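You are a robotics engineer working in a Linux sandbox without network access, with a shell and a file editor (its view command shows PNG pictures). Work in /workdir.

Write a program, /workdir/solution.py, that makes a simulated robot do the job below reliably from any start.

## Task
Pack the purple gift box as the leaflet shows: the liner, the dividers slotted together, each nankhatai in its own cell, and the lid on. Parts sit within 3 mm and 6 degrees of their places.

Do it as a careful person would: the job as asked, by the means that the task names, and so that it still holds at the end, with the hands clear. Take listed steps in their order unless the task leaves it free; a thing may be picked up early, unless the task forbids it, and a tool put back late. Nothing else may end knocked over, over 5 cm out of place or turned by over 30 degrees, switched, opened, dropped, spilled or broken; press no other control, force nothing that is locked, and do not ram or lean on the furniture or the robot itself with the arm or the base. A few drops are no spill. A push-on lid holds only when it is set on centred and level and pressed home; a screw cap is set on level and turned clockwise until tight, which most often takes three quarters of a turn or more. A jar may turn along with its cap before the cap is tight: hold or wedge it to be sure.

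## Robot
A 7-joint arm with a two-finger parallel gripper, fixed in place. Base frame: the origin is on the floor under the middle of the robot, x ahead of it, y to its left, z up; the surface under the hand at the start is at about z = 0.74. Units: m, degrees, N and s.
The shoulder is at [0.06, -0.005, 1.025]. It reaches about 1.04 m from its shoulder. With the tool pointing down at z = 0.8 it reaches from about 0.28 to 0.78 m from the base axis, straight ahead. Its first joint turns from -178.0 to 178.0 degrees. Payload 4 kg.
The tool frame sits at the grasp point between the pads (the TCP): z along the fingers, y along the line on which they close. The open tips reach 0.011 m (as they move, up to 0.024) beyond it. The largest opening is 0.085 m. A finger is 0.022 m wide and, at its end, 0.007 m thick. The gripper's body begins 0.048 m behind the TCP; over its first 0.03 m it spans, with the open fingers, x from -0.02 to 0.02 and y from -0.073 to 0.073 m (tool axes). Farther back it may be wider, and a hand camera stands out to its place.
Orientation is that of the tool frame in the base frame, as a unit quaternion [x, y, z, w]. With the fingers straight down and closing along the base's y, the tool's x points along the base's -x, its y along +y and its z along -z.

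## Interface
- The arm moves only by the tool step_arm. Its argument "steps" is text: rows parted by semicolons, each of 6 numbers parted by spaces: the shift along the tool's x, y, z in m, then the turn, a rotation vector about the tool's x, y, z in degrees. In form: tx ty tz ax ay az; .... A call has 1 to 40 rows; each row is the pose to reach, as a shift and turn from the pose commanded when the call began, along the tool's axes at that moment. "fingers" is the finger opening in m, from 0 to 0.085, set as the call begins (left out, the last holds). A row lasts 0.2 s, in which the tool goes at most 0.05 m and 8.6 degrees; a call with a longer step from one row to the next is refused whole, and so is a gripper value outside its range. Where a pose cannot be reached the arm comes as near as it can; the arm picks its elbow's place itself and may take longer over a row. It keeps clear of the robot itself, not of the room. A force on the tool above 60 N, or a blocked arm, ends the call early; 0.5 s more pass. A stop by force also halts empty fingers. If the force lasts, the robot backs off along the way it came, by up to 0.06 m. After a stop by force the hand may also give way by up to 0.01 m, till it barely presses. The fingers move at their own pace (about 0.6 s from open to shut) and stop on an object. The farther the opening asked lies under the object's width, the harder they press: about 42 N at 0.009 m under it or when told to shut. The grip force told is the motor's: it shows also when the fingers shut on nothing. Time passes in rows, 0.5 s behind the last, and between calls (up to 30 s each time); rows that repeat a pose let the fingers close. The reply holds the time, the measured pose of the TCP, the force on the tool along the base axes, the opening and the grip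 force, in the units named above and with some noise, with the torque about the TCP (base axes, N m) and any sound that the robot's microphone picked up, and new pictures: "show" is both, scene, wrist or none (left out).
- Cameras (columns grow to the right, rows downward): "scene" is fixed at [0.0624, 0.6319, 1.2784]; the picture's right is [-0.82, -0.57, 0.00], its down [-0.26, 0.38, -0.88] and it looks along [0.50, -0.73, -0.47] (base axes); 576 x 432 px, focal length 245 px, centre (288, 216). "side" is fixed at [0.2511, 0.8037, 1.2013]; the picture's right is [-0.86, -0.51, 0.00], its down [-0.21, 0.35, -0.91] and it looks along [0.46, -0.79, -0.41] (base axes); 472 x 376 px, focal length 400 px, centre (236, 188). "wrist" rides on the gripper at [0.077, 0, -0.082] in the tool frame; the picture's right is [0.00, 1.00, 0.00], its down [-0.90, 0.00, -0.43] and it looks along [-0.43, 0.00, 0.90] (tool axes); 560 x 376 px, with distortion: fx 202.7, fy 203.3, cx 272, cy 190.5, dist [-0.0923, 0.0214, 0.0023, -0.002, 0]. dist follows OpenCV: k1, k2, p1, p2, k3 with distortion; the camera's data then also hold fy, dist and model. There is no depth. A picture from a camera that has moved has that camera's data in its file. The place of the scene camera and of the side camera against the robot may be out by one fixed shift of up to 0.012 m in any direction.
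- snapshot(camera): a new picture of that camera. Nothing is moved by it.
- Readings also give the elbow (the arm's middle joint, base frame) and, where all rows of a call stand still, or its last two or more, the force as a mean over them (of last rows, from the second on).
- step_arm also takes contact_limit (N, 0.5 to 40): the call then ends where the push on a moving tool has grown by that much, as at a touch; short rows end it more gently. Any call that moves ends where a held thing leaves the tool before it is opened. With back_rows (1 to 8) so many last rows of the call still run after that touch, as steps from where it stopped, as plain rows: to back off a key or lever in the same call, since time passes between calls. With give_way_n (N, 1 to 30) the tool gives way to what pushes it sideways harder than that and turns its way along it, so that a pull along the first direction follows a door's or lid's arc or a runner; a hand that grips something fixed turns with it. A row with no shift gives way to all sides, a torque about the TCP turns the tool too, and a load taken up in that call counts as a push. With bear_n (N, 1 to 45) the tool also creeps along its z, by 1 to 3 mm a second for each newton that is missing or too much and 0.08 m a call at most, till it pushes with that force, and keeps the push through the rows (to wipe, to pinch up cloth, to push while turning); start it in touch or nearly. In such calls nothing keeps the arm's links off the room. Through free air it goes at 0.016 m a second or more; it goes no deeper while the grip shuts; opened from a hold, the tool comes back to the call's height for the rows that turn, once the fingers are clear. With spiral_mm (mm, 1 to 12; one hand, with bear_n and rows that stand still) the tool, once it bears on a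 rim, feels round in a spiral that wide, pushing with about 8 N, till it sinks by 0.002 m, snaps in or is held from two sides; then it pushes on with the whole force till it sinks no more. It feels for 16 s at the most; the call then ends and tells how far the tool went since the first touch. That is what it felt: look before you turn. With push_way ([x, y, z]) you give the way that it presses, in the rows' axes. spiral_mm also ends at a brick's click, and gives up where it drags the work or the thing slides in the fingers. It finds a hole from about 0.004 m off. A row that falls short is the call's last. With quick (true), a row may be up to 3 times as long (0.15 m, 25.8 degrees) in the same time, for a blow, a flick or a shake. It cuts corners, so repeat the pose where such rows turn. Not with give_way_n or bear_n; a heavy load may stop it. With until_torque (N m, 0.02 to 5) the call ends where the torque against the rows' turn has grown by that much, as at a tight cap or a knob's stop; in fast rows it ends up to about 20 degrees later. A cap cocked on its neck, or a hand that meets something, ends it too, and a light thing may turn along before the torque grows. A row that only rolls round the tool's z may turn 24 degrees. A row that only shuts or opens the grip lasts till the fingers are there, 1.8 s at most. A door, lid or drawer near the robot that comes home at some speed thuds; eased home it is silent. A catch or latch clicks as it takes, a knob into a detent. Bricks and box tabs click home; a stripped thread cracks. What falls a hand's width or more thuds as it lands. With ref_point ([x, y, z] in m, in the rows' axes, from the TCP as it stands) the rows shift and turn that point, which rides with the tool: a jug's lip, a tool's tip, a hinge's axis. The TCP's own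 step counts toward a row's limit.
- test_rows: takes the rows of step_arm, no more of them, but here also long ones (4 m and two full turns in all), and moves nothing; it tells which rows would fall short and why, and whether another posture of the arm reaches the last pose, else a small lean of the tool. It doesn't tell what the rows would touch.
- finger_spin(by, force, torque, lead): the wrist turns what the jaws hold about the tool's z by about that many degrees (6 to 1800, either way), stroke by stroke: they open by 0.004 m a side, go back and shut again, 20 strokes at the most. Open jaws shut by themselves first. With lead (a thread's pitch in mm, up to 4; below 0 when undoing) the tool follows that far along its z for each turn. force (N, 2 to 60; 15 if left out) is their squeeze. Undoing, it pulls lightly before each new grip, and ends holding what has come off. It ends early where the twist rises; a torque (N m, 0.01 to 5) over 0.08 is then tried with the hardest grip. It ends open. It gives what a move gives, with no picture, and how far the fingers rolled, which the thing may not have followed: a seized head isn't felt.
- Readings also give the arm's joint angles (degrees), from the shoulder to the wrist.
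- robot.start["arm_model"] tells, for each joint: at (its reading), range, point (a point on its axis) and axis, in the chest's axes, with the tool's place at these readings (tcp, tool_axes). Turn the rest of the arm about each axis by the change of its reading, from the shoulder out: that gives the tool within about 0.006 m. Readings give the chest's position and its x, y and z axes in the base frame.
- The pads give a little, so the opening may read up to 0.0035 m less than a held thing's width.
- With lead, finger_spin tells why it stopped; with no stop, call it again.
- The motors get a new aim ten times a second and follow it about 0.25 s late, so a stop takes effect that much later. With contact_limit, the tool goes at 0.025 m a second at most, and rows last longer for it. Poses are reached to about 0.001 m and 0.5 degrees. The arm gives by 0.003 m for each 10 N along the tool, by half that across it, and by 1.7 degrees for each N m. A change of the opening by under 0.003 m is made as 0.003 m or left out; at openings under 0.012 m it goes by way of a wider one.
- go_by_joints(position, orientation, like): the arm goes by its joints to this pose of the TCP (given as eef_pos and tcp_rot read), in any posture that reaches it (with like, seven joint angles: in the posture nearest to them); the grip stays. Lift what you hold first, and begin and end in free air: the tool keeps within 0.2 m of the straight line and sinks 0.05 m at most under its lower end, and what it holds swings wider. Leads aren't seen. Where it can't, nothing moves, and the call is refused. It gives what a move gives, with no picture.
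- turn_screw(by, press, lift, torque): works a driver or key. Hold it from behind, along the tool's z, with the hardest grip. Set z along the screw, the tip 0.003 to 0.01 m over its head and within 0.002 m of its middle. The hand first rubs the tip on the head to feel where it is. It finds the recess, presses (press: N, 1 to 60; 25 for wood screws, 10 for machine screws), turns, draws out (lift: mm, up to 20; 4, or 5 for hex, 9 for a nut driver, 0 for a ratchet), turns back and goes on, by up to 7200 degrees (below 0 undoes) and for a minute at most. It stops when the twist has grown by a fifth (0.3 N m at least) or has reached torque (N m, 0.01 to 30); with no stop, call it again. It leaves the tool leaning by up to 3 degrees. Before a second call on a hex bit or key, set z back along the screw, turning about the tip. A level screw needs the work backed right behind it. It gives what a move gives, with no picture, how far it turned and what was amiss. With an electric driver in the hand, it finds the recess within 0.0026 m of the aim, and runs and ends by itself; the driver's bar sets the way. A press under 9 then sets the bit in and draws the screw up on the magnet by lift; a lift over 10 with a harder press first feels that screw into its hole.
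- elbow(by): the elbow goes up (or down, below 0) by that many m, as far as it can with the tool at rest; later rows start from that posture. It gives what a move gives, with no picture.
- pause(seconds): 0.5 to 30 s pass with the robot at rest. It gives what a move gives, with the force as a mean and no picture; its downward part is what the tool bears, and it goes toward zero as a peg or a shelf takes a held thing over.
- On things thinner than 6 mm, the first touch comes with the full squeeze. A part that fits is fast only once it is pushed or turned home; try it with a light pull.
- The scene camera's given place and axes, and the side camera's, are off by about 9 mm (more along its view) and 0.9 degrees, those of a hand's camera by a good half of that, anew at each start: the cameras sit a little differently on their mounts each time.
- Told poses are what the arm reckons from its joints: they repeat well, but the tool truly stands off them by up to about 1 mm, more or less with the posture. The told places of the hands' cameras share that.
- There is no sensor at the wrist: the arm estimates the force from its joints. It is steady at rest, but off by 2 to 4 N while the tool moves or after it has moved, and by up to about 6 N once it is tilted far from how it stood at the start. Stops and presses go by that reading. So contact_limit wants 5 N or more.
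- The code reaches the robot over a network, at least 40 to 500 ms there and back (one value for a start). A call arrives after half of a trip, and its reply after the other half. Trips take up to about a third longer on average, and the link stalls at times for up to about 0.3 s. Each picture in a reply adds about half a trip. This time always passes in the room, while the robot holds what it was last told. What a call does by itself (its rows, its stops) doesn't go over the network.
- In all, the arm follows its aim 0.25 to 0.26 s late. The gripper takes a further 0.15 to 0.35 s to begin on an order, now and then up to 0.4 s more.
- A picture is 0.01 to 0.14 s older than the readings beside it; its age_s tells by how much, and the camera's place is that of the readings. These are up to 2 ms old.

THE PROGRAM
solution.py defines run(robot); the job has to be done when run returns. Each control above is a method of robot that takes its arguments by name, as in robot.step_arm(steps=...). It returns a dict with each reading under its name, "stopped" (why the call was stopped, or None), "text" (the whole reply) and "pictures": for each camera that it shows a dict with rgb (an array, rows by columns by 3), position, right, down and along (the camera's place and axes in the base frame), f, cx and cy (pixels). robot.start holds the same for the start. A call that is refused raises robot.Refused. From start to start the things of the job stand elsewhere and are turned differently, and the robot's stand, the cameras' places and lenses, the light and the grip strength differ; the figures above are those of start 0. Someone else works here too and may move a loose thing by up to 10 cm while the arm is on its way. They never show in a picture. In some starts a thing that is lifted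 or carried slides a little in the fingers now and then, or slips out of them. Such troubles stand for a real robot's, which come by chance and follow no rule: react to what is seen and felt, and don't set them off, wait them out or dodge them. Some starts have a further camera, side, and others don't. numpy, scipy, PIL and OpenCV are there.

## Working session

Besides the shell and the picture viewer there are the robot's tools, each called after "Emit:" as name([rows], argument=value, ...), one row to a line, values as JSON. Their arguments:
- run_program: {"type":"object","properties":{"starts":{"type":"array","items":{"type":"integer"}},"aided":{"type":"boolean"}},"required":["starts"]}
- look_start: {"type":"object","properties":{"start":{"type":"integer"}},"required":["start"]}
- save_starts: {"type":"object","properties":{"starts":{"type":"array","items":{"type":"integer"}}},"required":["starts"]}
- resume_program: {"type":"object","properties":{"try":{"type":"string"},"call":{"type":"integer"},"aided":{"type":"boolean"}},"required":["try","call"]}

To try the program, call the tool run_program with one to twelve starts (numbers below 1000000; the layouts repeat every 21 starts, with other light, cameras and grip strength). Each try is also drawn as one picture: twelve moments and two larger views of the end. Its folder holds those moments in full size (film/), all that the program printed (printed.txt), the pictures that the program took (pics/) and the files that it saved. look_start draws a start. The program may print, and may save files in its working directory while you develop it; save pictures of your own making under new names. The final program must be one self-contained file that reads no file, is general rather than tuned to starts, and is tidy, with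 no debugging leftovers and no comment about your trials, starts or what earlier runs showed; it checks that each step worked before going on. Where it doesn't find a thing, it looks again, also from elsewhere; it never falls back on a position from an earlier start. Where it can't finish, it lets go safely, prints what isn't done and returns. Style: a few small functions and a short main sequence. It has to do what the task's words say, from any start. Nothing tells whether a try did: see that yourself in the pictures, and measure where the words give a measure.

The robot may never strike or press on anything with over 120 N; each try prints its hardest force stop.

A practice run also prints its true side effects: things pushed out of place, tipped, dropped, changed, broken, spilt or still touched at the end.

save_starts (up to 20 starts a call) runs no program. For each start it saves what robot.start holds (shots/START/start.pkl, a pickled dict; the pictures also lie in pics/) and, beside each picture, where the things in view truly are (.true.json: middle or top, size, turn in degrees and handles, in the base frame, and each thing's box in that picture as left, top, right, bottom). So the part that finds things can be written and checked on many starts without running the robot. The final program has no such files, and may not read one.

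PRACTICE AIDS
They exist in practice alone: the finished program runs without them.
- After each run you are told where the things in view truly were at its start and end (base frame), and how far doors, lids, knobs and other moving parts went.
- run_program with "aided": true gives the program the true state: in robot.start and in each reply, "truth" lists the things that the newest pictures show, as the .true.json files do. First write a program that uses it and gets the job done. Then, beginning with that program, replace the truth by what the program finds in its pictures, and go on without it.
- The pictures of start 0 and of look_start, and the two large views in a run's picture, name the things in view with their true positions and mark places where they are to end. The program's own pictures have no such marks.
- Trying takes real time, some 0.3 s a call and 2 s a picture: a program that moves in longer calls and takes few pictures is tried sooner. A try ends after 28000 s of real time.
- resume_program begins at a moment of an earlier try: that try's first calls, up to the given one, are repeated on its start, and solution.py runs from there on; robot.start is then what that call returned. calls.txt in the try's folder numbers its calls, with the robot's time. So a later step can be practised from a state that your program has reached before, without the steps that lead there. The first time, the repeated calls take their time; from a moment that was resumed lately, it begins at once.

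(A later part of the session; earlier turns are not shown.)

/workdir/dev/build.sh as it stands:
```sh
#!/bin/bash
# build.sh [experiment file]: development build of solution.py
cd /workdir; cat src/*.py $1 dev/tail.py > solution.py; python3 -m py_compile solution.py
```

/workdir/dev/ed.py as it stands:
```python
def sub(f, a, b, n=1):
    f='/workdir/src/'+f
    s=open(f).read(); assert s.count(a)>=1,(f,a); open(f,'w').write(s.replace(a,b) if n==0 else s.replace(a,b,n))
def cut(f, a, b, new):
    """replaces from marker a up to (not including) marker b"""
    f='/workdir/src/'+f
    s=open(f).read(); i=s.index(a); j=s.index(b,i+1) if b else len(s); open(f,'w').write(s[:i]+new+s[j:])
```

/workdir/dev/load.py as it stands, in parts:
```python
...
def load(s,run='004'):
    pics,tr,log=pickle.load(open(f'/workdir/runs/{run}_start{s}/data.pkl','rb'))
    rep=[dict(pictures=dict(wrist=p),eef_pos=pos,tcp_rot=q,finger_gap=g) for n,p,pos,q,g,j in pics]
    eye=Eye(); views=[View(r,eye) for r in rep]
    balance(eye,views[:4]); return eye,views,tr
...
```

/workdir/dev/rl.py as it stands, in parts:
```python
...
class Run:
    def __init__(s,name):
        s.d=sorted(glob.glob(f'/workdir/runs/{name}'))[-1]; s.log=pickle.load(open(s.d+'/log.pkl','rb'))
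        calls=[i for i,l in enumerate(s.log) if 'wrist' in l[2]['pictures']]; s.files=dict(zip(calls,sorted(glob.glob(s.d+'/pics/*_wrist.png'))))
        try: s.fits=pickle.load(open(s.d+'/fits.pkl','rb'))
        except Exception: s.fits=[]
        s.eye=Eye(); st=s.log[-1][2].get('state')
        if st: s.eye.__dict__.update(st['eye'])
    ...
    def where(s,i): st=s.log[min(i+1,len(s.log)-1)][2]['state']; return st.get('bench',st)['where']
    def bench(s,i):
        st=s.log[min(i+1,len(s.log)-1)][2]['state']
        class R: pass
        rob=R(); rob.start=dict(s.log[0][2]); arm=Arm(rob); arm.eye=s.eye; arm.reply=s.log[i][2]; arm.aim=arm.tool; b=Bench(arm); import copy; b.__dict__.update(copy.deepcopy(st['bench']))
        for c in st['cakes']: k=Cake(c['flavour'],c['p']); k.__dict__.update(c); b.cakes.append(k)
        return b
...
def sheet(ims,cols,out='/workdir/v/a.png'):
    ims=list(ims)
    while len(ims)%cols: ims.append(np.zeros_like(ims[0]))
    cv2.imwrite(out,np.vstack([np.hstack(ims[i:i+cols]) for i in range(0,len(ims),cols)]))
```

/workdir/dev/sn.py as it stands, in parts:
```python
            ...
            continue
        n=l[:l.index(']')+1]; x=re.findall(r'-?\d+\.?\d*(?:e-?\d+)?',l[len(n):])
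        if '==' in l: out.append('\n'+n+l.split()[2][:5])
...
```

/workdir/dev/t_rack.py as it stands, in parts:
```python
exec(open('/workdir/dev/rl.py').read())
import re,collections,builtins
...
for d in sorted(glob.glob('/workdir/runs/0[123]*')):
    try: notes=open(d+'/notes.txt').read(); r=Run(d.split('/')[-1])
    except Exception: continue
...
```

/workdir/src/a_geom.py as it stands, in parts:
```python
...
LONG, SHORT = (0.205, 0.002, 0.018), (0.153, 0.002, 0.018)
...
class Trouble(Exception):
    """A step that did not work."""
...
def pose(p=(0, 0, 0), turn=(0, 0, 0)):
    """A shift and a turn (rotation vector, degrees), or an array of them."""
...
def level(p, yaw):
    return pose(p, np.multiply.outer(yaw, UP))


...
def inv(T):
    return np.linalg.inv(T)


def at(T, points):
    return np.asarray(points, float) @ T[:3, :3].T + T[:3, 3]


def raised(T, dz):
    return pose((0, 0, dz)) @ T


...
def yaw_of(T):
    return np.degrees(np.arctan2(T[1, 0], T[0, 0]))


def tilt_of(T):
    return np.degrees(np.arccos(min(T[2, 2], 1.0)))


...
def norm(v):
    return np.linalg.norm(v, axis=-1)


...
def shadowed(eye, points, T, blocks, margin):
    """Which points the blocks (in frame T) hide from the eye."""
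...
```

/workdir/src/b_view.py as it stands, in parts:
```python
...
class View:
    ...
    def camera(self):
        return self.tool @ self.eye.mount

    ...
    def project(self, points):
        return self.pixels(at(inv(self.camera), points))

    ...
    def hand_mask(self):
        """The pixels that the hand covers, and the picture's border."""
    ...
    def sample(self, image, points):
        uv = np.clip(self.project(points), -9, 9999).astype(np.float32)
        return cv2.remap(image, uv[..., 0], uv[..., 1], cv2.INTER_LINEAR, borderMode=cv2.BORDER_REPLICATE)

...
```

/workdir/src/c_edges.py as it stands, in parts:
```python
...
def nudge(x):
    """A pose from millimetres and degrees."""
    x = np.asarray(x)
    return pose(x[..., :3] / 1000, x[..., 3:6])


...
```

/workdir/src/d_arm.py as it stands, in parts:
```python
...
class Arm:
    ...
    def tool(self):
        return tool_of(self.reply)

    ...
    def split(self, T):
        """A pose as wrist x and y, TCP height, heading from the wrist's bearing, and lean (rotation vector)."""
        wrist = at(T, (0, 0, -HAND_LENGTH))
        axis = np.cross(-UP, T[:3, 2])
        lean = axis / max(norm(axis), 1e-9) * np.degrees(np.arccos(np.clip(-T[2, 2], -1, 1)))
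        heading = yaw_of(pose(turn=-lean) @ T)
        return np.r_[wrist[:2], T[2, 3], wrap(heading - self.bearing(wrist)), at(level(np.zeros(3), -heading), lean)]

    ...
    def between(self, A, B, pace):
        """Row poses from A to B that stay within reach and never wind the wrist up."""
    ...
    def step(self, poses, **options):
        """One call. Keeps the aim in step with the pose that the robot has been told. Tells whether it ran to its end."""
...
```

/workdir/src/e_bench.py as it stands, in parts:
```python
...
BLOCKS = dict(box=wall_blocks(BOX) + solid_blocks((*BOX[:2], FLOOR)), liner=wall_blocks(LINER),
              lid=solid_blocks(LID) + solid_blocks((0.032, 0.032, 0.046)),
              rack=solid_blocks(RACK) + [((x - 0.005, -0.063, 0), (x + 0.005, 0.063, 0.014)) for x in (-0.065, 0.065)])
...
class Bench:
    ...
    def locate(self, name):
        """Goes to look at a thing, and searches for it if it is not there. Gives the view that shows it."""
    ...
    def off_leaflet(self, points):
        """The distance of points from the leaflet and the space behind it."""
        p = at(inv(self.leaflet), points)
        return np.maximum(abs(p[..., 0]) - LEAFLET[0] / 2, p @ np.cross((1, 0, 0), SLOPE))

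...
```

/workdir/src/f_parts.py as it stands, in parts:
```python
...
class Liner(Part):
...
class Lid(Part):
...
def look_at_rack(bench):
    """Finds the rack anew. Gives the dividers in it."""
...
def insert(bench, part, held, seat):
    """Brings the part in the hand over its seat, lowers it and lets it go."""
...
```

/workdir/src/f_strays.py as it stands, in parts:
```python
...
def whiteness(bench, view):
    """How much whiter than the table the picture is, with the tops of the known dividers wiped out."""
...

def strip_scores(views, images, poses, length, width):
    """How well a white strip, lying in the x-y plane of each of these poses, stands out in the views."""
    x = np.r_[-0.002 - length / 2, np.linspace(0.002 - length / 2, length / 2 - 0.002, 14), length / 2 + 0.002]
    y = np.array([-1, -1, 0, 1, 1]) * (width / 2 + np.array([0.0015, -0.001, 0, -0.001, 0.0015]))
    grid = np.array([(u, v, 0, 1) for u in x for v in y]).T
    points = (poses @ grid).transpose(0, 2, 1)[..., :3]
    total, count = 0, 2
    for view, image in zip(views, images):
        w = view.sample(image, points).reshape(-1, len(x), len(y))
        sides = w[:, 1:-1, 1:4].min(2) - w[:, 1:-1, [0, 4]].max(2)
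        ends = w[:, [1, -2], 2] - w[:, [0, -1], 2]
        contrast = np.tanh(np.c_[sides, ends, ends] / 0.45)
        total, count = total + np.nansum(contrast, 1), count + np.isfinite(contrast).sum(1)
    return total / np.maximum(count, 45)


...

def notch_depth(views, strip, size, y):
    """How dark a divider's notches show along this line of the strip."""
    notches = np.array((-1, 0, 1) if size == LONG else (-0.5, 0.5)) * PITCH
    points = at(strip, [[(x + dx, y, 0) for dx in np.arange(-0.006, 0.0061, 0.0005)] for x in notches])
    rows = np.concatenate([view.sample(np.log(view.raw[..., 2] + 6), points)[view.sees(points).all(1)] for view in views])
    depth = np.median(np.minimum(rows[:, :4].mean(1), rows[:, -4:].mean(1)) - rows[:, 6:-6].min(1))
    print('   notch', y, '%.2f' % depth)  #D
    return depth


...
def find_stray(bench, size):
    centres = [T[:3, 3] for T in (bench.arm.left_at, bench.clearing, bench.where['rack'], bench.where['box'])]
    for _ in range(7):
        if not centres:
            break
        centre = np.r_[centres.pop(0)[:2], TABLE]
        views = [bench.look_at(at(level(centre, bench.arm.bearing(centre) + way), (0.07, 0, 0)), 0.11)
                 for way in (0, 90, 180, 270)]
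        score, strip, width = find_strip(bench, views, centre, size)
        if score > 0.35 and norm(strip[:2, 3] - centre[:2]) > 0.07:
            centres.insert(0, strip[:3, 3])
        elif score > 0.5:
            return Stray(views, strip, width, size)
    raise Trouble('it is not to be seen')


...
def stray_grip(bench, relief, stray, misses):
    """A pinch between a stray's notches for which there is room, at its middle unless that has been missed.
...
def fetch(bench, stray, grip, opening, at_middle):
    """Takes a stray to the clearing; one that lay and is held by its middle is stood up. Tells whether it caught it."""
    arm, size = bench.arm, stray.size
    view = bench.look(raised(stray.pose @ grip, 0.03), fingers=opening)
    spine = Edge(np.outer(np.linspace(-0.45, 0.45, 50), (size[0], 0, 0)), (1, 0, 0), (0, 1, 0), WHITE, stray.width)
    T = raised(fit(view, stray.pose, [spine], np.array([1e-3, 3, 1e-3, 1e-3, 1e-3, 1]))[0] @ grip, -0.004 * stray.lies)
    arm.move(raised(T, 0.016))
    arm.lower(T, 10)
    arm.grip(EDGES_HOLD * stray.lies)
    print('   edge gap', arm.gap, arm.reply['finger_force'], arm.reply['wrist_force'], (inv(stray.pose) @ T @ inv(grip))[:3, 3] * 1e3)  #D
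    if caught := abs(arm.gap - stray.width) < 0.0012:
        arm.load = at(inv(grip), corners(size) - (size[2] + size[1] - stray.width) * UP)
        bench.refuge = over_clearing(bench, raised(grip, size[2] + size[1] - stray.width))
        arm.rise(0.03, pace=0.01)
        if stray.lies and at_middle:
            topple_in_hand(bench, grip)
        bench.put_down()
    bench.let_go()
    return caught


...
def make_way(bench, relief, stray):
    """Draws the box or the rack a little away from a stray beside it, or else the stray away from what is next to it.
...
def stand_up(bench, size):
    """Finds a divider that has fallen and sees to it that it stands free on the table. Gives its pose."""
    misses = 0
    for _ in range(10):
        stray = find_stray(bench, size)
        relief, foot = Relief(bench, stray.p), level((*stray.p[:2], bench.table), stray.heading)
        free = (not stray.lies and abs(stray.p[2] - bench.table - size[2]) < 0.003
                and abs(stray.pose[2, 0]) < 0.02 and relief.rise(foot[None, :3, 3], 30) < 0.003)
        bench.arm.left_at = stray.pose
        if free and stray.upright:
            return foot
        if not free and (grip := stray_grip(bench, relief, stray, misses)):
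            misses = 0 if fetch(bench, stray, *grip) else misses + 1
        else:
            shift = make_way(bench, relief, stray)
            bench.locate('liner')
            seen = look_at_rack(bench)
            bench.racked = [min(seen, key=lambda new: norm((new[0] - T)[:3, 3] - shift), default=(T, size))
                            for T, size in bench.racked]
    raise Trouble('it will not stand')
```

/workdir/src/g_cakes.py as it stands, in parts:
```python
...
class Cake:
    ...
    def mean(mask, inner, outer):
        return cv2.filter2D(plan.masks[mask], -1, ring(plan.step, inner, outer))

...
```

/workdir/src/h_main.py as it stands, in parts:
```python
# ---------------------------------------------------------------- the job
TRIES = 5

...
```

View /workdir/v/a.png

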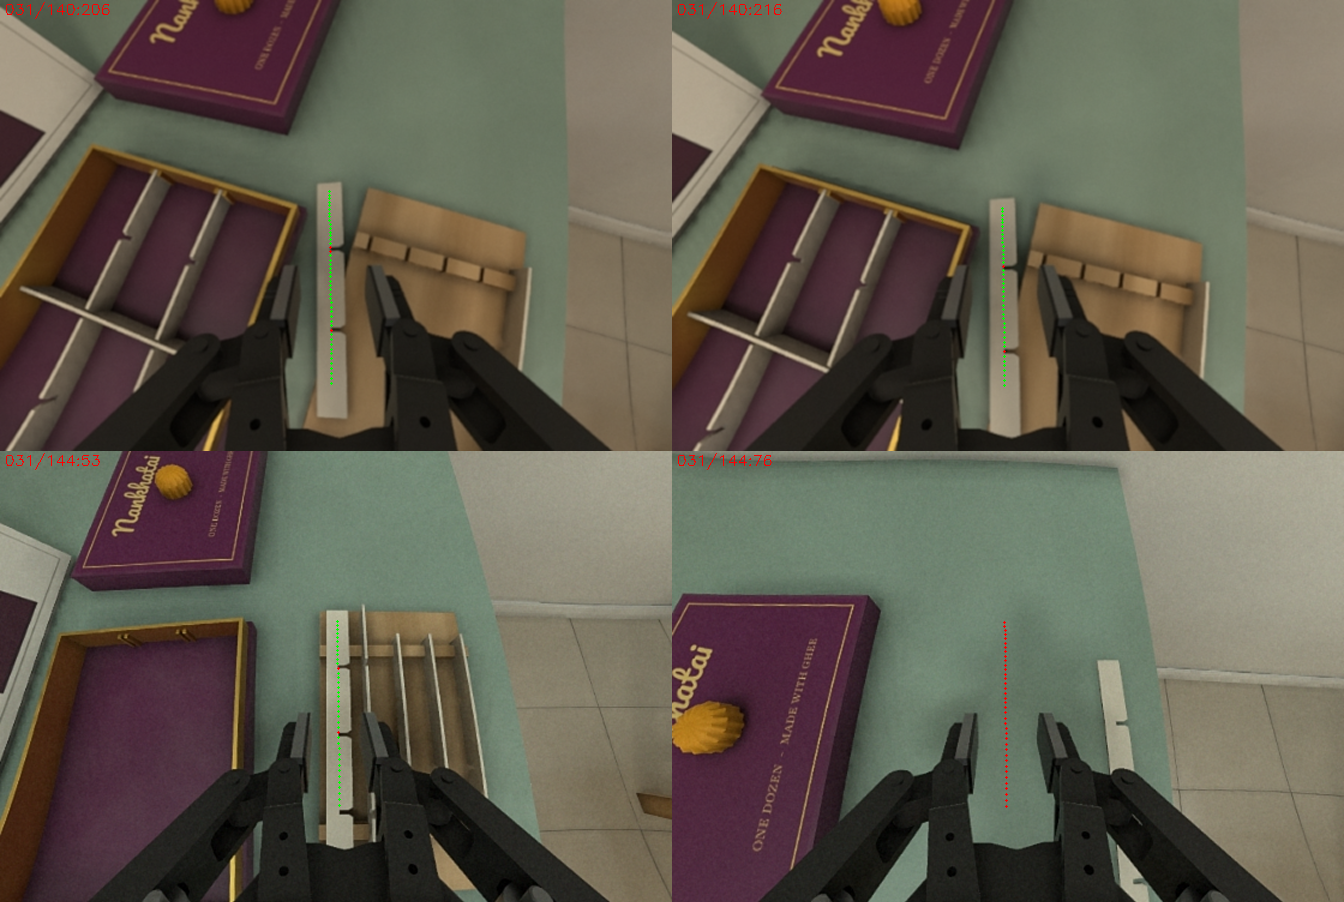

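```bash
cd /workdir && python3 - <<'E'
import sys; sys.path.insert(0,'/workdir/dev')
from ed import *
cut('f_strays.py','def strip_scores','def notch_depth','''def readings(bench, views, images, points):
    """What each view's image shows at these points; not a number where the liner hides them."""
    for view, image in zip(views, images):
        hidden = shadowed(view.camera[:3, 3], points, bench.where['liner'], BLOCKS['liner'], 0)
        yield np.where(hidden, np.nan, view.sample(image, points))


def strip_scores(bench, views, images, poses, length, width):
    """How well a white strip, lying in the x-y plane of each of these poses, stands out in the views."""
    x = np.r_[-0.002 - length / 2, np.linspace(0.002 - length / 2, length / 2 - 0.002, 14), length / 2 + 0.002]
    y = np.array([-1, -1, 0, 1, 1]) * (width / 2 + np.array([0.0015, -0.001, 0, -0.001, 0.0015]))
    grid = np.array([(u, v, 0, 1) for u in x for v in y]).T
    total, count = 0, 2
    for w in readings(bench, views, images, (poses @ grid).transpose(0, 2, 1)[..., :3]):
        w = w.reshape(-1, len(x), len(y))
        sides = w[:, 1:-1, 1:4].min(2) - w[:, 1:-1, [0, 4]].max(2)
        ends = w[:, [1, -2], 2] - w[:, [0, -1], 2]
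        contrast = np.tanh(np.c_[sides, ends, ends] / 0.45)
        total, count = total + np.nansum(contrast, 1), count + np.isfinite(contrast).sum(1)
    return total / np.maximum(count, 36)


def find_strip(bench, views, centre, size):
    """The score, pose and width of the white strip that shows best: a divider's face, or its top if it stands."""
    rng = np.random.default_rng(0)
    images = [np.where(view.hand_mask(), np.nan, whiteness(bench, view)).astype(np.float32) for view in views]
    points = np.r_[centre[:2], bench.table] + rng.uniform((-0.17, -0.17, 0), (0.17, 0.17, 0.045), (600, 800, 3))
    narrow = [cv2.morphologyEx(np.nan_to_num(image), cv2.MORPH_TOPHAT, np.ones((35, 35))) + 0 * image for image in images]
    narrow = np.array(list(readings(bench, views, narrow, points)))
    points = points[(np.sum(narrow > 0.25, 0) >= 2) & ~np.any(narrow < 0.1, 0) & (bench.off_leaflet(points) > 0.003)]
    if len(points) < 10:
        return 0, None, None
    a, b = rng.choice(points, (2, 30000))
    a, b = (p[(norm(a - b) > 0.06) & (norm(a - b) < size[0])] for p in (a, b))
    way, results = (b - a) / norm(b - a)[:, None], []
    starts = level((a + b) / 2, np.degrees(np.arctan2(way[:, 1], way[:, 0]))) @ pose(turn=np.outer(way[:, 2], (0, -57.3, 0)))
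    for width, roll, lowest in ((size[1], 0, size[2] - 0.0015), (size[2], 15, 0)):
        poses = starts
        for spread in np.geomspace(1.5, 0.08, 30):
            unlikely = (poses[:, 2, 2] < 0.4) + (poses[:, 2, 3] < bench.table + lowest)
            scores = (strip_scores(bench, views, images, poses, size[0], width) - unlikely
                      - 0.15 * np.minimum(abs(poses[:, 2, 1]), 0.25))
            best = poses[np.argsort(-scores)[:40]]
            change = rng.normal(size=(15, 40, 6)) * spread * (12, 1.5, 3, roll, 1.5, 1) * (rng.random((15, 40, 6)) < 0.5)
            poses = np.concatenate([best, *(best @ nudge(change))])
        results.append((scores.max(), best[0], width))
    print('   strips', [('%.2f' % s, T[:3, 3], '%.0f %.0f' % (yaw_of(T), tilt_of(T))) for s, T, w in results])  #D
    return max(results, key=lambda result: result[0])


''')
sub('f_strays.py','if caught := abs(arm.gap - stray.width) < 0.0012:','if caught := abs(arm.gap - stray.width) < (0.0012 if stray.lies else 0.0005):')
E
cat > dev/t_strip.py <<'E'
exec(open('/workdir/dev/rl.py').read())
import re,builtins,time
L=[]; P=builtins.print
def print(*a): L.append(a)
for d in sorted(sum([glob.glob('/workdir/runs/'+a.replace('/','_start')+'*') for a in sys.argv[1:]],[])):
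    notes=open(d+'/notes.txt').read().replace('\n [',' ['); r=Run(d.split('/')[-1]); size=None
    for l in notes.split('\n'):
        if '==' in l: size=LONG if 'long' in l else SHORT
        if 'strips' in l:
            c=int(l[1:l.index(']')]); x=list(map(float,re.findall(r'-?\d+\.?\d*(?:e-?\d+)?',l[l.index(']'):])))
            calls=sorted(k for k in r.files if k<=c)[-4:]; views=[r.view(k) for k in calls]; b=r.bench(c)
            T=[v.tool for v in views]; centre=np.mean([at(level(t[:3,3],yaw_of(t)),(0.05,0,0)) for t in T],0)
            L.clear(); t=time.time(); s,S,w=find_strip(b,views,centre,size)
            if S is None: P(d[14:],c,'none'); continue
            old=x[:6] if x[0]>x[6] else x[6:]; new=L[-1][1]
            same=norm(S[:3,3]-old[1:4])<0.004 and (w<0.01)==(x[0]>x[6])
            P(d[14:],c,'old %.2f/%.2f'%(x[0],x[6]),'new %s/%s'%(new[0][0],new[1][0]),'' if same else ('DIFF',old[1:4],S[:3,3],round(tilt_of(S))),'%.0fs'%(time.time()-t))
E
(OMP_NUM_THREADS=1 python3 dev/t_strip.py 031/137 031/130 031/135 > /tmp/a.txt &  OMP_NUM_THREADS=1 python3 dev/t_strip.py 031/140 031/144 > /tmp/b.txt; wait); cat /tmp/a.txt /tmp/b.txt | sed 's/031_start//; s/array//g'
```

```text
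130 40 old 0.23/0.71 new 0.16/0.71  11s
130 51 old 0.22/0.75 new 0.13/0.75  11s
130 62 old 0.18/0.75 new 0.15/0.75  11s
130 75 old 0.20/0.76 new 0.13/0.76  11s
130 91 old 0.21/0.82 new 0.21/0.82  9s
130 101 old 0.19/0.77 new 0.19/0.77  9s
130 114 old 0.20/0.76 new 0.16/0.76  10s
130 135 old 0.63/0.15 new 0.63/0.15  11s
135 41 old 0.72/0.17 new 0.72/0.17  9s
135 56 old 0.74/0.17 new 0.74/0.17  12s
135 86 old 0.71/0.16 new 0.71/0.20  11s
135 101 old 0.75/0.18 new 0.74/0.22  10s
135 132 old 0.84/0.17 new 0.84/0.17  9s
135 145 old 0.80/0.18 new 0.80/0.18  9s
135 160 old 0.77/0.17 new 0.77/0.17  8s
135 189 old 0.83/0.19 new 0.83/0.19  8s
135 204 old 0.78/0.17 new 0.78/0.17  8s
135 235 old 0.22/0.89 new 0.21/0.89  9s
135 256 old 0.77/0.17 new 0.77/0.17  9s
137 42 old 0.39/0.84 new 0.20/0.84  10s
137 52 old 0.41/0.85 new 0.20/0.85  10s
137 74 old 0.81/0.16 new 0.81/0.16  12s
137 107 old 0.37/0.08 new 0.26/0.29 ('DIFF', [0.655, 0.001, 0.753], ([ 0.657, -0.154,  0.758]), 0) 11s
137 111 old 0.43/0.18 new 0.22/0.28 ('DIFF', [0.657, 0.001, 0.754], ([ 0.656, -0.154,  0.755]), 1) 12s
137 115 old 0.21/0.18 new 0.22/0.22 ('DIFF', [0.556, -0.243, 0.764], ([ 0.556, -0.234,  0.765]), 4) 8s
137 119 old 0.46/0.29 new 0.26/0.31 ('DIFF', [0.655, 0.001, 0.754], ([ 0.654, -0.154,  0.751]), 0) 10s
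137 123 old 0.61/0.13 new 0.27/0.25 ('DIFF', [0.547, 0.112, 0.753], ([0.658, 0.   , 0.767]), 8) 12s
137 127 old 0.61/0.13 new 0.16/0.13 ('DIFF', [0.656, 0.22, 0.754], ([0.585, 0.122, 0.76 ]), 4) 11s
137 131 old 0.57/0.09 new 0.19/0.09 ('DIFF', [0.654, 0.22, 0.753], ([0.653, 0.316, 0.775]), 4) 9s
137 150 old 0.50/0.13 new 0.40/0.15  6s
137 154 old 0.48/0.06 new 0.34/0.01  9s
137 158 old 0.76/0.76 new 0.75/0.76  11s
137 169 old 0.73/0.74 new 0.79/0.74 ('DIFF', [0.603, -0.374, 0.742], ([ 0.74 , -0.395,  0.762]), 1) 11s
137 183 old 0.77/0.85 new 0.77/0.85  11s
137 193 old 0.77/0.84 new 0.77/0.84  9s
137 197 old 0.73/0.82 new 0.78/0.82  11s
137 211 old 0.76/0.85 new 0.77/0.85  11s
137 232 old 0.80/0.18 new 0.80/0.18  9s
137 248 old 0.82/0.18 new 0.82/0.18  9s
137 264 old 0.80/0.19 new 0.80/0.19  9s
137 281 old 0.75/0.82 new 0.75/0.82  11s
137 303 old 0.74/0.80 new 0.74/0.80  11s
140 41 old 0.18/0.66 new 0.18/0.76  10s
140 54 old 0.20/0.68 new 0.20/0.74  9s
140 58 old 0.18/0.75 new 0.15/0.76  10s
140 79 old 0.67/0.12 new 0.66/0.12  11s
140 111 old 0.76/0.16 new 0.76/0.16  9s
140 126 old 0.67/0.12 new 0.67/0.12  10s
140 154 old 0.21/0.86 new 0.21/0.86  8s
140 175 old 0.74/0.14 new 0.74/0.14  9s
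140 205 old 0.19/0.76 new 0.17/0.75  8s
140 215 old 0.18/0.74 new 0.15/0.74  9s
140 225 old 0.80/0.68 new 0.80/0.68  9s
140 229 old 0.83/0.70 new 0.83/0.70  9s
140 239 old 0.30/0.70 new 0.16/0.70  9s
140 243 old 0.19/0.69 new 0.14/0.69  8s
140 253 old 0.80/0.63 new 0.80/0.64  9s
140 257 old 0.85/0.66 new 0.85/0.66  9s
140 267 old 0.31/0.65 new 0.16/0.65  8s
140 271 old 0.19/0.62 new 0.14/0.62  8s
140 284 old 0.18/0.78 new 0.11/0.78  9s
140 305 old 0.74/0.14 new 0.74/0.14  9s
140 336 old 0.80/0.16 new 0.80/0.16  7s
140 351 old 0.75/0.14 new 0.75/0.14  9s
144 42 old 0.19/0.83 new 0.19/0.83  10s
144 52 old 0.20/0.83 new 0.21/0.83  11s
144 62 old 0.22/0.82 new 0.18/0.82  11s
144 75 old 0.15/0.78 new 0.14/0.78  11s
144 85 old 0.16/0.70 new 0.13/0.75  10s
144 89 old 0.18/0.78 new 0.14/0.78  10s
144 102 old 0.15/0.78 new 0.13/0.78  10s
144 123 old 0.76/0.13 new 0.76/0.13  12s
144 151 old 0.81/0.17 new 0.81/0.15  10s
144 166 old 0.76/0.13 new 0.76/0.13  11s
144 195 old 0.19/0.84 new 0.18/0.84  9s
144 205 old 0.19/0.84 new 0.19/0.84  9s
144 219 old 0.21/0.82 new 0.19/0.82  10s
144 240 old 0.82/0.15 new 0.82/0.15  10s
144 265 old 0.82/0.16 new 0.82/0.16  10s
144 296 old 0.85/0.18 new 0.85/0.18  10s
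144 311 old 0.82/0.15 new 0.82/0.15  10s
144 330 old 0.16/0.06 new 0.16/0.12 ('DIFF', [0.883, 0.078, 0.763], ([0.886, 0.076, 0.762]), 1) 9s
144 334 old 0.09/0.03 new 0.06/0.07 ('DIFF', [0.658, -0.309, 0.74], ([ 0.638, -0.394,  0.745]), 5) 10s
144 338 old 0.27/0.04 new 0.28/0.04 ('DIFF', [0.497, -0.014, 0.746], ([ 0.507, -0.016,  0.776]), 23) 10s
144 342 old 0.13/0.07 new 0.15/0.07 ('DIFF', [0.642, 0.225, 0.772], ([0.668, 0.2  , 0.764]), 5) 9s
144 351 old 0.17/0.07 new 0.17/0.06 ('DIFF', [0.883, 0.079, 0.762], ([0.886, 0.076, 0.761]), 2) 9s
144 355 old 0.09/0.03 new 0.07/0.03 ('DIFF', [0.682, -0.333, 0.74], ([ 0.695, -0.335,  0.766]), 8) 10s
144 359 old 0.29/0.05 new 0.29/0.10 ('DIFF', [0.497, -0.014, 0.748], ([ 0.506, -0.015,  0.773]), 21) 9s
144 363 old 0.14/0.08 new 0.14/0.07 ('DIFF', [0.652, 0.217, 0.75], ([0.645, 0.225, 0.77 ]), 6) 9s
144 372 old 0.17/0.07 new 0.18/0.04  9s
144 376 old 0.08/0.03 new 0.07/0.04 ('DIFF', [0.688, -0.339, 0.74], ([ 0.704, -0.369,  0.764]), 19) 9s
144 380 old 0.26/0.07 new 0.30/0.04 ('DIFF', [0.517, 0.005, 0.748], ([ 0.502, -0.015,  0.763]), 13) 10s
144 384 old 0.13/0.05 new 0.23/0.06 ('DIFF', [0.654, 0.217, 0.745], ([0.588, 0.211, 0.768]), 10) 9s
```

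```bash
cd /workdir && cat > /tmp/t.py <<'E'
exec(open('/workdir/dev/rl.py').read())
r=Run('031_start137'); b=r.bench(119); ims=[]; ws=[]
for c in (116,117,118,119):
    v=r.view(c); u=v.project(np.array([0.654,-0.154,0.75])); x0=int(np.clip(u[0]-150,0,260)); y0=int(np.clip(u[1]-70,0,236))
    w=whiteness(b,v); ims.append(cv2.resize(np.ascontiguousarray(v.raw[y0:y0+140,x0:x0+300,::-1]).astype('u1'),None,fx=2,fy=2,interpolation=cv2.INTER_CUBIC))
    ims.append(cv2.resize(cv2.cvtColor(np.clip(w[y0:y0+140,x0:x0+300]*200,0,255).astype('u1'),cv2.COLOR_GRAY2BGR),None,fx=2,fy=2))
    print(v.camera[:3,3])
sheet(ims,2)
E
python3 /tmp/t.py
```

```text
[ 0.613 -0.193  0.937]
[ 0.569 -0.106  0.937]
[ 0.489 -0.152  0.932]
[ 0.524 -0.237  0.938]
```

View /workdir/v/a.png

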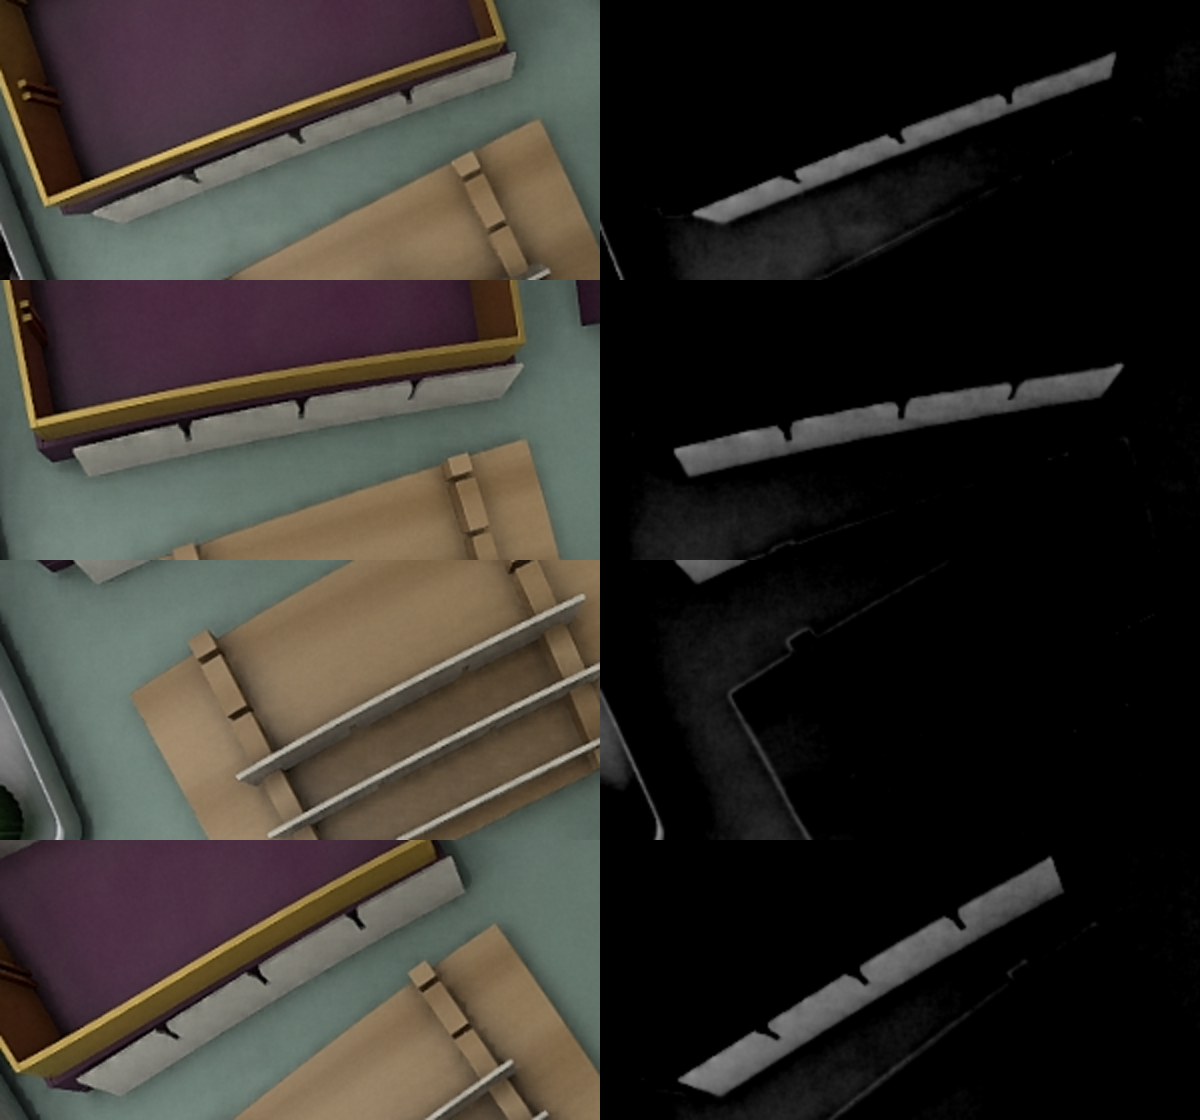

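```bash
cd /workdir && python3 - <<'E'
import sys; sys.path.insert(0,'/workdir/dev')
from ed import *
cut('f_strays.py','def find_strip','def notch_depth','''def white_lines(bench, views, images, centre, length, rng):
    """Poses whose x axes run through pairs of points that are white and narrow in all the views."""
    points = np.r_[centre[:2], bench.table] + rng.uniform((-0.17, -0.17, 0), (0.17, 0.17, 0.045), (600, 800, 3))
    narrow = [cv2.morphologyEx(np.nan_to_num(image), cv2.MORPH_TOPHAT, np.ones((35, 35))) + 0 * image for image in images]
    narrow = np.array(list(readings(bench, views, narrow, points)))
    points = points[(np.sum(narrow > 0.25, 0) >= 2) & ~np.any(narrow < 0.1, 0) & (bench.off_leaflet(points) > 0.003)]
    a, b = rng.choice(np.r_[points, [centre, centre + (0.1, 0, 0)]], (2, 20000))
    a, b = (p[(norm(a - b) > 0.06) & (norm(a - b) < length)] for p in (a, b))
    way = (b - a) / norm(b - a)[:, None]
    return level((a + b) / 2, np.degrees(np.arctan2(way[:, 1], way[:, 0]))) @ pose(turn=np.outer(way[:, 2], (0, -57.3, 0)))


def find_strip(bench, views, centre, size):
    """The score, pose and width of the white strip that shows best: a divider's face, or its top if it stands."""
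    rng, results = np.random.default_rng(0), []
    images = [np.where(view.hand_mask(), np.nan, whiteness(bench, view)).astype(np.float32) for view in views]
    lines = white_lines(bench, views, images, centre, size[0], rng)
    for width, lowest, roll, spin in ((size[1], size[2] - 0.0015, 0, 0), (size[2], 0, 0, 15), (size[2], 0, 90, 15)):
        poses = lines @ pose(turn=(roll, 0, 0))
        for spread in np.geomspace(1.5, 0.08, 30):
            scores = (strip_scores(bench, views, images, poses, size[0], width)
                      - (poses[:, 2, 3] < bench.table + lowest) - 0.15 * np.minimum(abs(poses[:, 2, 1]), 0.25))
            best = poses[np.argsort(-scores)[:40]]
            change = rng.normal(size=(15, 40, 6)) * spread * (12, 1.5, 3, spin, 1.5, 1) * (rng.random((15, 40, 6)) < 0.5)
            poses = np.concatenate([best, *(best @ nudge(change))])
        strip = max(best[0] @ pose(turn=[(0, 0, 0), (180, 0, 0)]), key=lambda T: T[2, 2])
        if tilt_of(strip) > 60:  # on its edge
            up = np.sign(strip[2, 1])
            strip, width = strip @ pose((0, up * width / 2, 0), (-90 * up, 0, 0)), size[1]
        results.append((scores.max(), strip, width))
    print('   strips', [('%.2f' % s, T[:3, 3], '%.0f %.0f' % (yaw_of(T), tilt_of(T))) for s, T, w in results[:1] + [max(results[1:], key=lambda r: r[0])]])  #D
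    return max(results, key=lambda result: result[0])


''')
E
(OMP_NUM_THREADS=1 python3 dev/t_strip.py 031/137 031/130 031/135 > /tmp/a.txt &  OMP_NUM_THREADS=1 python3 dev/t_strip.py 031/140 031/144 > /tmp/b.txt; wait); cat /tmp/a.txt /tmp/b.txt | sed 's/031_start//; s/array//g' | awk '{split($4,o,"/"); split($6,n,"/"); mo=(o[1]>o[2])?o[1]:o[2]; mn=(n[1]>n[2])?n[1]:n[2]; if ($0~/DIFF/ || mn<mo-0.04 || (n[1]>0.4 && n[2]>0.4)) print}'
```

```text
Still running in the background as job /tmp/bash_jobs.1000/56871065e473 (pid 7141).
```

```bash
cat /tmp/bash_jobs.1000/56871065e473/stdout /tmp/bash_jobs.1000/56871065e473/stderr
```

```text
137 107 old 0.37/0.08 new 0.30/0.29 ('DIFF', [0.655, 0.001, 0.753], ([ 0.656, -0.152,  0.757]), 0) 14s
137 111 old 0.43/0.18 new 0.17/0.28 ('DIFF', [0.657, 0.001, 0.754], ([ 0.656, -0.154,  0.755]), 1) 15s
137 115 old 0.21/0.18 new 0.22/0.22 ('DIFF', [0.556, -0.243, 0.764], ([ 0.556, -0.234,  0.765]), 4) 11s
137 119 old 0.46/0.29 new 0.27/0.51 ('DIFF', [0.655, 0.001, 0.754], ([ 0.657, -0.152,  0.758]), 20) 13s
137 123 old 0.61/0.13 new 0.19/0.25 ('DIFF', [0.547, 0.112, 0.753], ([ 0.656, -0.153,  0.754]), 2) 15s
137 127 old 0.61/0.13 new 0.25/0.08 ('DIFF', [0.656, 0.22, 0.754], ([0.601, 0.112, 0.763]), 5) 13s
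137 131 old 0.57/0.09 new 0.20/0.09 ('DIFF', [0.654, 0.22, 0.753], ([0.677, 0.293, 0.769]), 10) 12s
137 150 old 0.50/0.13 new 0.39/0.17 ('DIFF', [0.661, -0.05, 0.754], ([ 0.618, -0.046,  0.756]), 2) 9s
137 154 old 0.48/0.06 new 0.22/0.01 ('DIFF', [0.661, -0.05, 0.754], ([ 0.638, -0.048,  0.829]), 48) 13s
137 158 old 0.76/0.76 new 0.76/0.76  14s
137 169 old 0.73/0.74 new 0.79/0.74 ('DIFF', [0.603, -0.374, 0.742], ([ 0.74 , -0.395,  0.762]), 0) 14s
137 183 old 0.77/0.85 new 0.77/0.85  14s
137 193 old 0.77/0.84 new 0.76/0.84  12s
137 197 old 0.73/0.82 new 0.77/0.82  14s
137 211 old 0.76/0.85 new 0.77/0.85  13s
137 281 old 0.75/0.82 new 0.75/0.82  13s
137 303 old 0.74/0.80 new 0.73/0.80  12s
140 225 old 0.80/0.68 new 0.79/0.68  11s
140 229 old 0.83/0.70 new 0.83/0.70  11s
140 253 old 0.80/0.63 new 0.80/0.64  11s
140 257 old 0.85/0.66 new 0.85/0.66  10s
144 334 old 0.09/0.03 new 0.06/0.02 ('DIFF', [0.658, -0.309, 0.74], ([ 0.65 , -0.315,  0.762]), 32) 12s
144 338 old 0.27/0.04 new 0.29/0.04 ('DIFF', [0.497, -0.014, 0.746], ([ 0.503, -0.016,  0.767]), 16) 12s
144 342 old 0.13/0.07 new 0.15/0.07 ('DIFF', [0.642, 0.225, 0.772], ([0.669, 0.199, 0.764]), 5) 11s
144 355 old 0.09/0.03 new 0.08/0.03 ('DIFF', [0.682, -0.333, 0.74], ([ 0.69 , -0.367,  0.768]), 22) 13s
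144 359 old 0.29/0.05 new 0.30/0.09 ('DIFF', [0.497, -0.014, 0.748], ([ 0.507, -0.016,  0.776]), 23) 12s
144 363 old 0.14/0.08 new 0.14/0.06 ('DIFF', [0.652, 0.217, 0.75], ([0.671, 0.2  , 0.759]), 3) 11s
144 376 old 0.08/0.03 new 0.06/0.08 ('DIFF', [0.688, -0.339, 0.74], ([ 0.632, -0.386,  0.745]), 2) 12s
144 380 old 0.26/0.07 new 0.30/0.06 ('DIFF', [0.517, 0.005, 0.748], ([ 0.503, -0.016,  0.766]), 15) 12s
144 384 old 0.13/0.05 new 0.14/0.11 ('DIFF', [0.654, 0.217, 0.745], ([0.672, 0.199, 0.76 ]), 3) 11s
```

```bash
cd /workdir && python3 - <<'E'
import sys; sys.path.insert(0,'/workdir/dev')
from ed import *
sub('f_strays.py','if score > 0.35 and norm','if score > 0.33 and norm')
sub('f_strays.py','elif score > 0.5:','elif score > 0.45:')
cut('f_strays.py','        if not free and (grip := stray_grip',"    raise Trouble('it will not stand')",'''        if not free and (grip := stray_grip(bench, relief, stray, misses)):
            misses, shift = 0 if fetch(bench, stray, *grip) else misses + 1, np.zeros(3)
        else:
            shift = make_way(bench, relief, stray)
        bench.locate('liner')
        seen = look_at_rack(bench)
        bench.racked = [min(seen, key=lambda new: norm((new[0] - T)[:3, 3] - shift), default=(T, size))
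                        for T, size in bench.racked]
''')
E
python3 dev/sn.py 031/130 'STOP|TROUBLE|take|held|grip|down' | sed -n 6,40p;  python3 dev/sn.py 031/144 'STOP|TROUBLE|take|held|settle|down|track' | awk -F'[][]' '$2>=240 && $2<=256'
```

```text
[20] held 0.91 [-0.026 -0. -0.031] [ 0. 0. -0.001]
[21] down [-0.6 -0.4 -0.8] [[-0.56 0.21 5.13] [-0.44 0.06 5.07]]
[25] grip 41.7 [0.448 [-91. -0. -18. 0.] 0.629 [-96. 0. -18. 0.]]
[26] take long divider 1.00 [-1.764 -0.314 0. ] [ 0.502 -0.093 0.746] 90.60948804460659
[29] held 1.00 [ 0.249 0.238 -0. ] [-0. -0. -0.007]
[51] stray grip 0 0.005 0 0 28 1
[54] STOP stopped in row 2: the force on the tool changed by as much as was asked [-0.7 -0.1 2.9] [ 0.636 -0.455 9.378]
[55] STOP stopped in row 2: the force on the tool changed by as much as was asked [-2.5 -1.4 1.5] [ 0.836 -0.555 9.278]
[62] stray grip 0.013 0.005 0 0 28 1
[75] stray grip 0 0.008 0 0 42 1
[83] STOP stopped in row 6: the held thing left the tool [0.1 -3.0 0.1] [-4.541 7.115 3.9 ]
[83] TROUBLE long divider: it slipped out of the fingers
[91] stray grip 0 0.008 0 0 42 1
[101] stray grip 0.013 0.008 0 0 42 1
[114] stray grip 0 0.008 0 0 42 1
[135] grip 41.3 [0.485 [-62. -0. -18. 0.] 0.64 [-97. 0. -18. 0.]]
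[136] take long divider 1.00 [-0.02 -0.384 -0. ] [ 0.463 -0.357 0.74 ] -92.89192379551879
[139] held 1.00 [ 0.261 -0.044 0. ] [ 0. -0. -0.085]
[140] STOP stopped in row 4: the held thing left the tool [-0.5 -1.9 -2.4] [ 0.111 -0.094 -0.194]
[140] TROUBLE long divider: it slipped out of the fingers

[241] take short divider 1.00 [-0.541 0.179 0. ] [ 0.776 -0.256 0.74 ] 138.01270161359693
[244] held 1.00 [ 0.108 0.166 -0. ] [-0. 0. -0.463]
[246] held 1.00 [ 0. -0. -0.125] [ 0. -0. -0.004]
[246] track liner 1.00 [ 0.226 -0.669 0. ] -0.04 0.0
[250] settle 2 [[0.07 0.08] [0.07 0.08] [-0.05 0.19] [-0.05 0.19]]
[251] held 1.00 [ 0. -0.011 -0.07 ] [ 0. -0. -0.]
[252] down [-0.4 0.0 6.9] [[-1.0 0.76 5.88] [-1.02 0.79 3.52]]
[252] TROUBLE short divider: it does not go in
[255] STOP stopped in row 6: the force on the tool changed by as much as was asked [0.1 0.3 1.9] [ 0.716 -0.34 4.3 ]
```

```bash
cd /workdir && sed -i 's/^TRIES = 5/TRIES = 8/' src/h_main.py && cat > dev/e10.py <<'E'
_insert = insert
_dropped = {}
def insert(bench, part, held, seat):
    arm = bench.arm
    if _dropped.get(id(part), 0) < 3:
        _dropped[id(part)] = _dropped.get(id(part), 0) + 1
        rng = np.random.default_rng(int(abs(arm.tool[0, 3] * 1e6)))
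        k = rng.integers(0, 8)
        hover = raised(bench.where[part.base] @ seat, part.entry + 0.018) @ inv(held)
        poses = [arm.aim]
        for T in bench.way(hover): poses += arm.between(poses[-1], T, 0.045)
        poses = poses[1:] + [poses[-1]] * 2; k = min(k, len(poses) - 2)
        if k: arm.step(poses[:k])
        load, arm.load = arm.load, arm.load[:0]
        arm.step(poses[k:k + 2], fingers=arm.gap + 0.014)
        arm.left_at = arm.aim
        print('DROP', k, len(poses))
        raise Trouble('dropped on purpose')
    return _insert(bench, part, held, seat)
def leaflet_steps(): return [Liner(), Lid()]
E
dev/build.sh dev/e10.py
```

```text
(no output)
```

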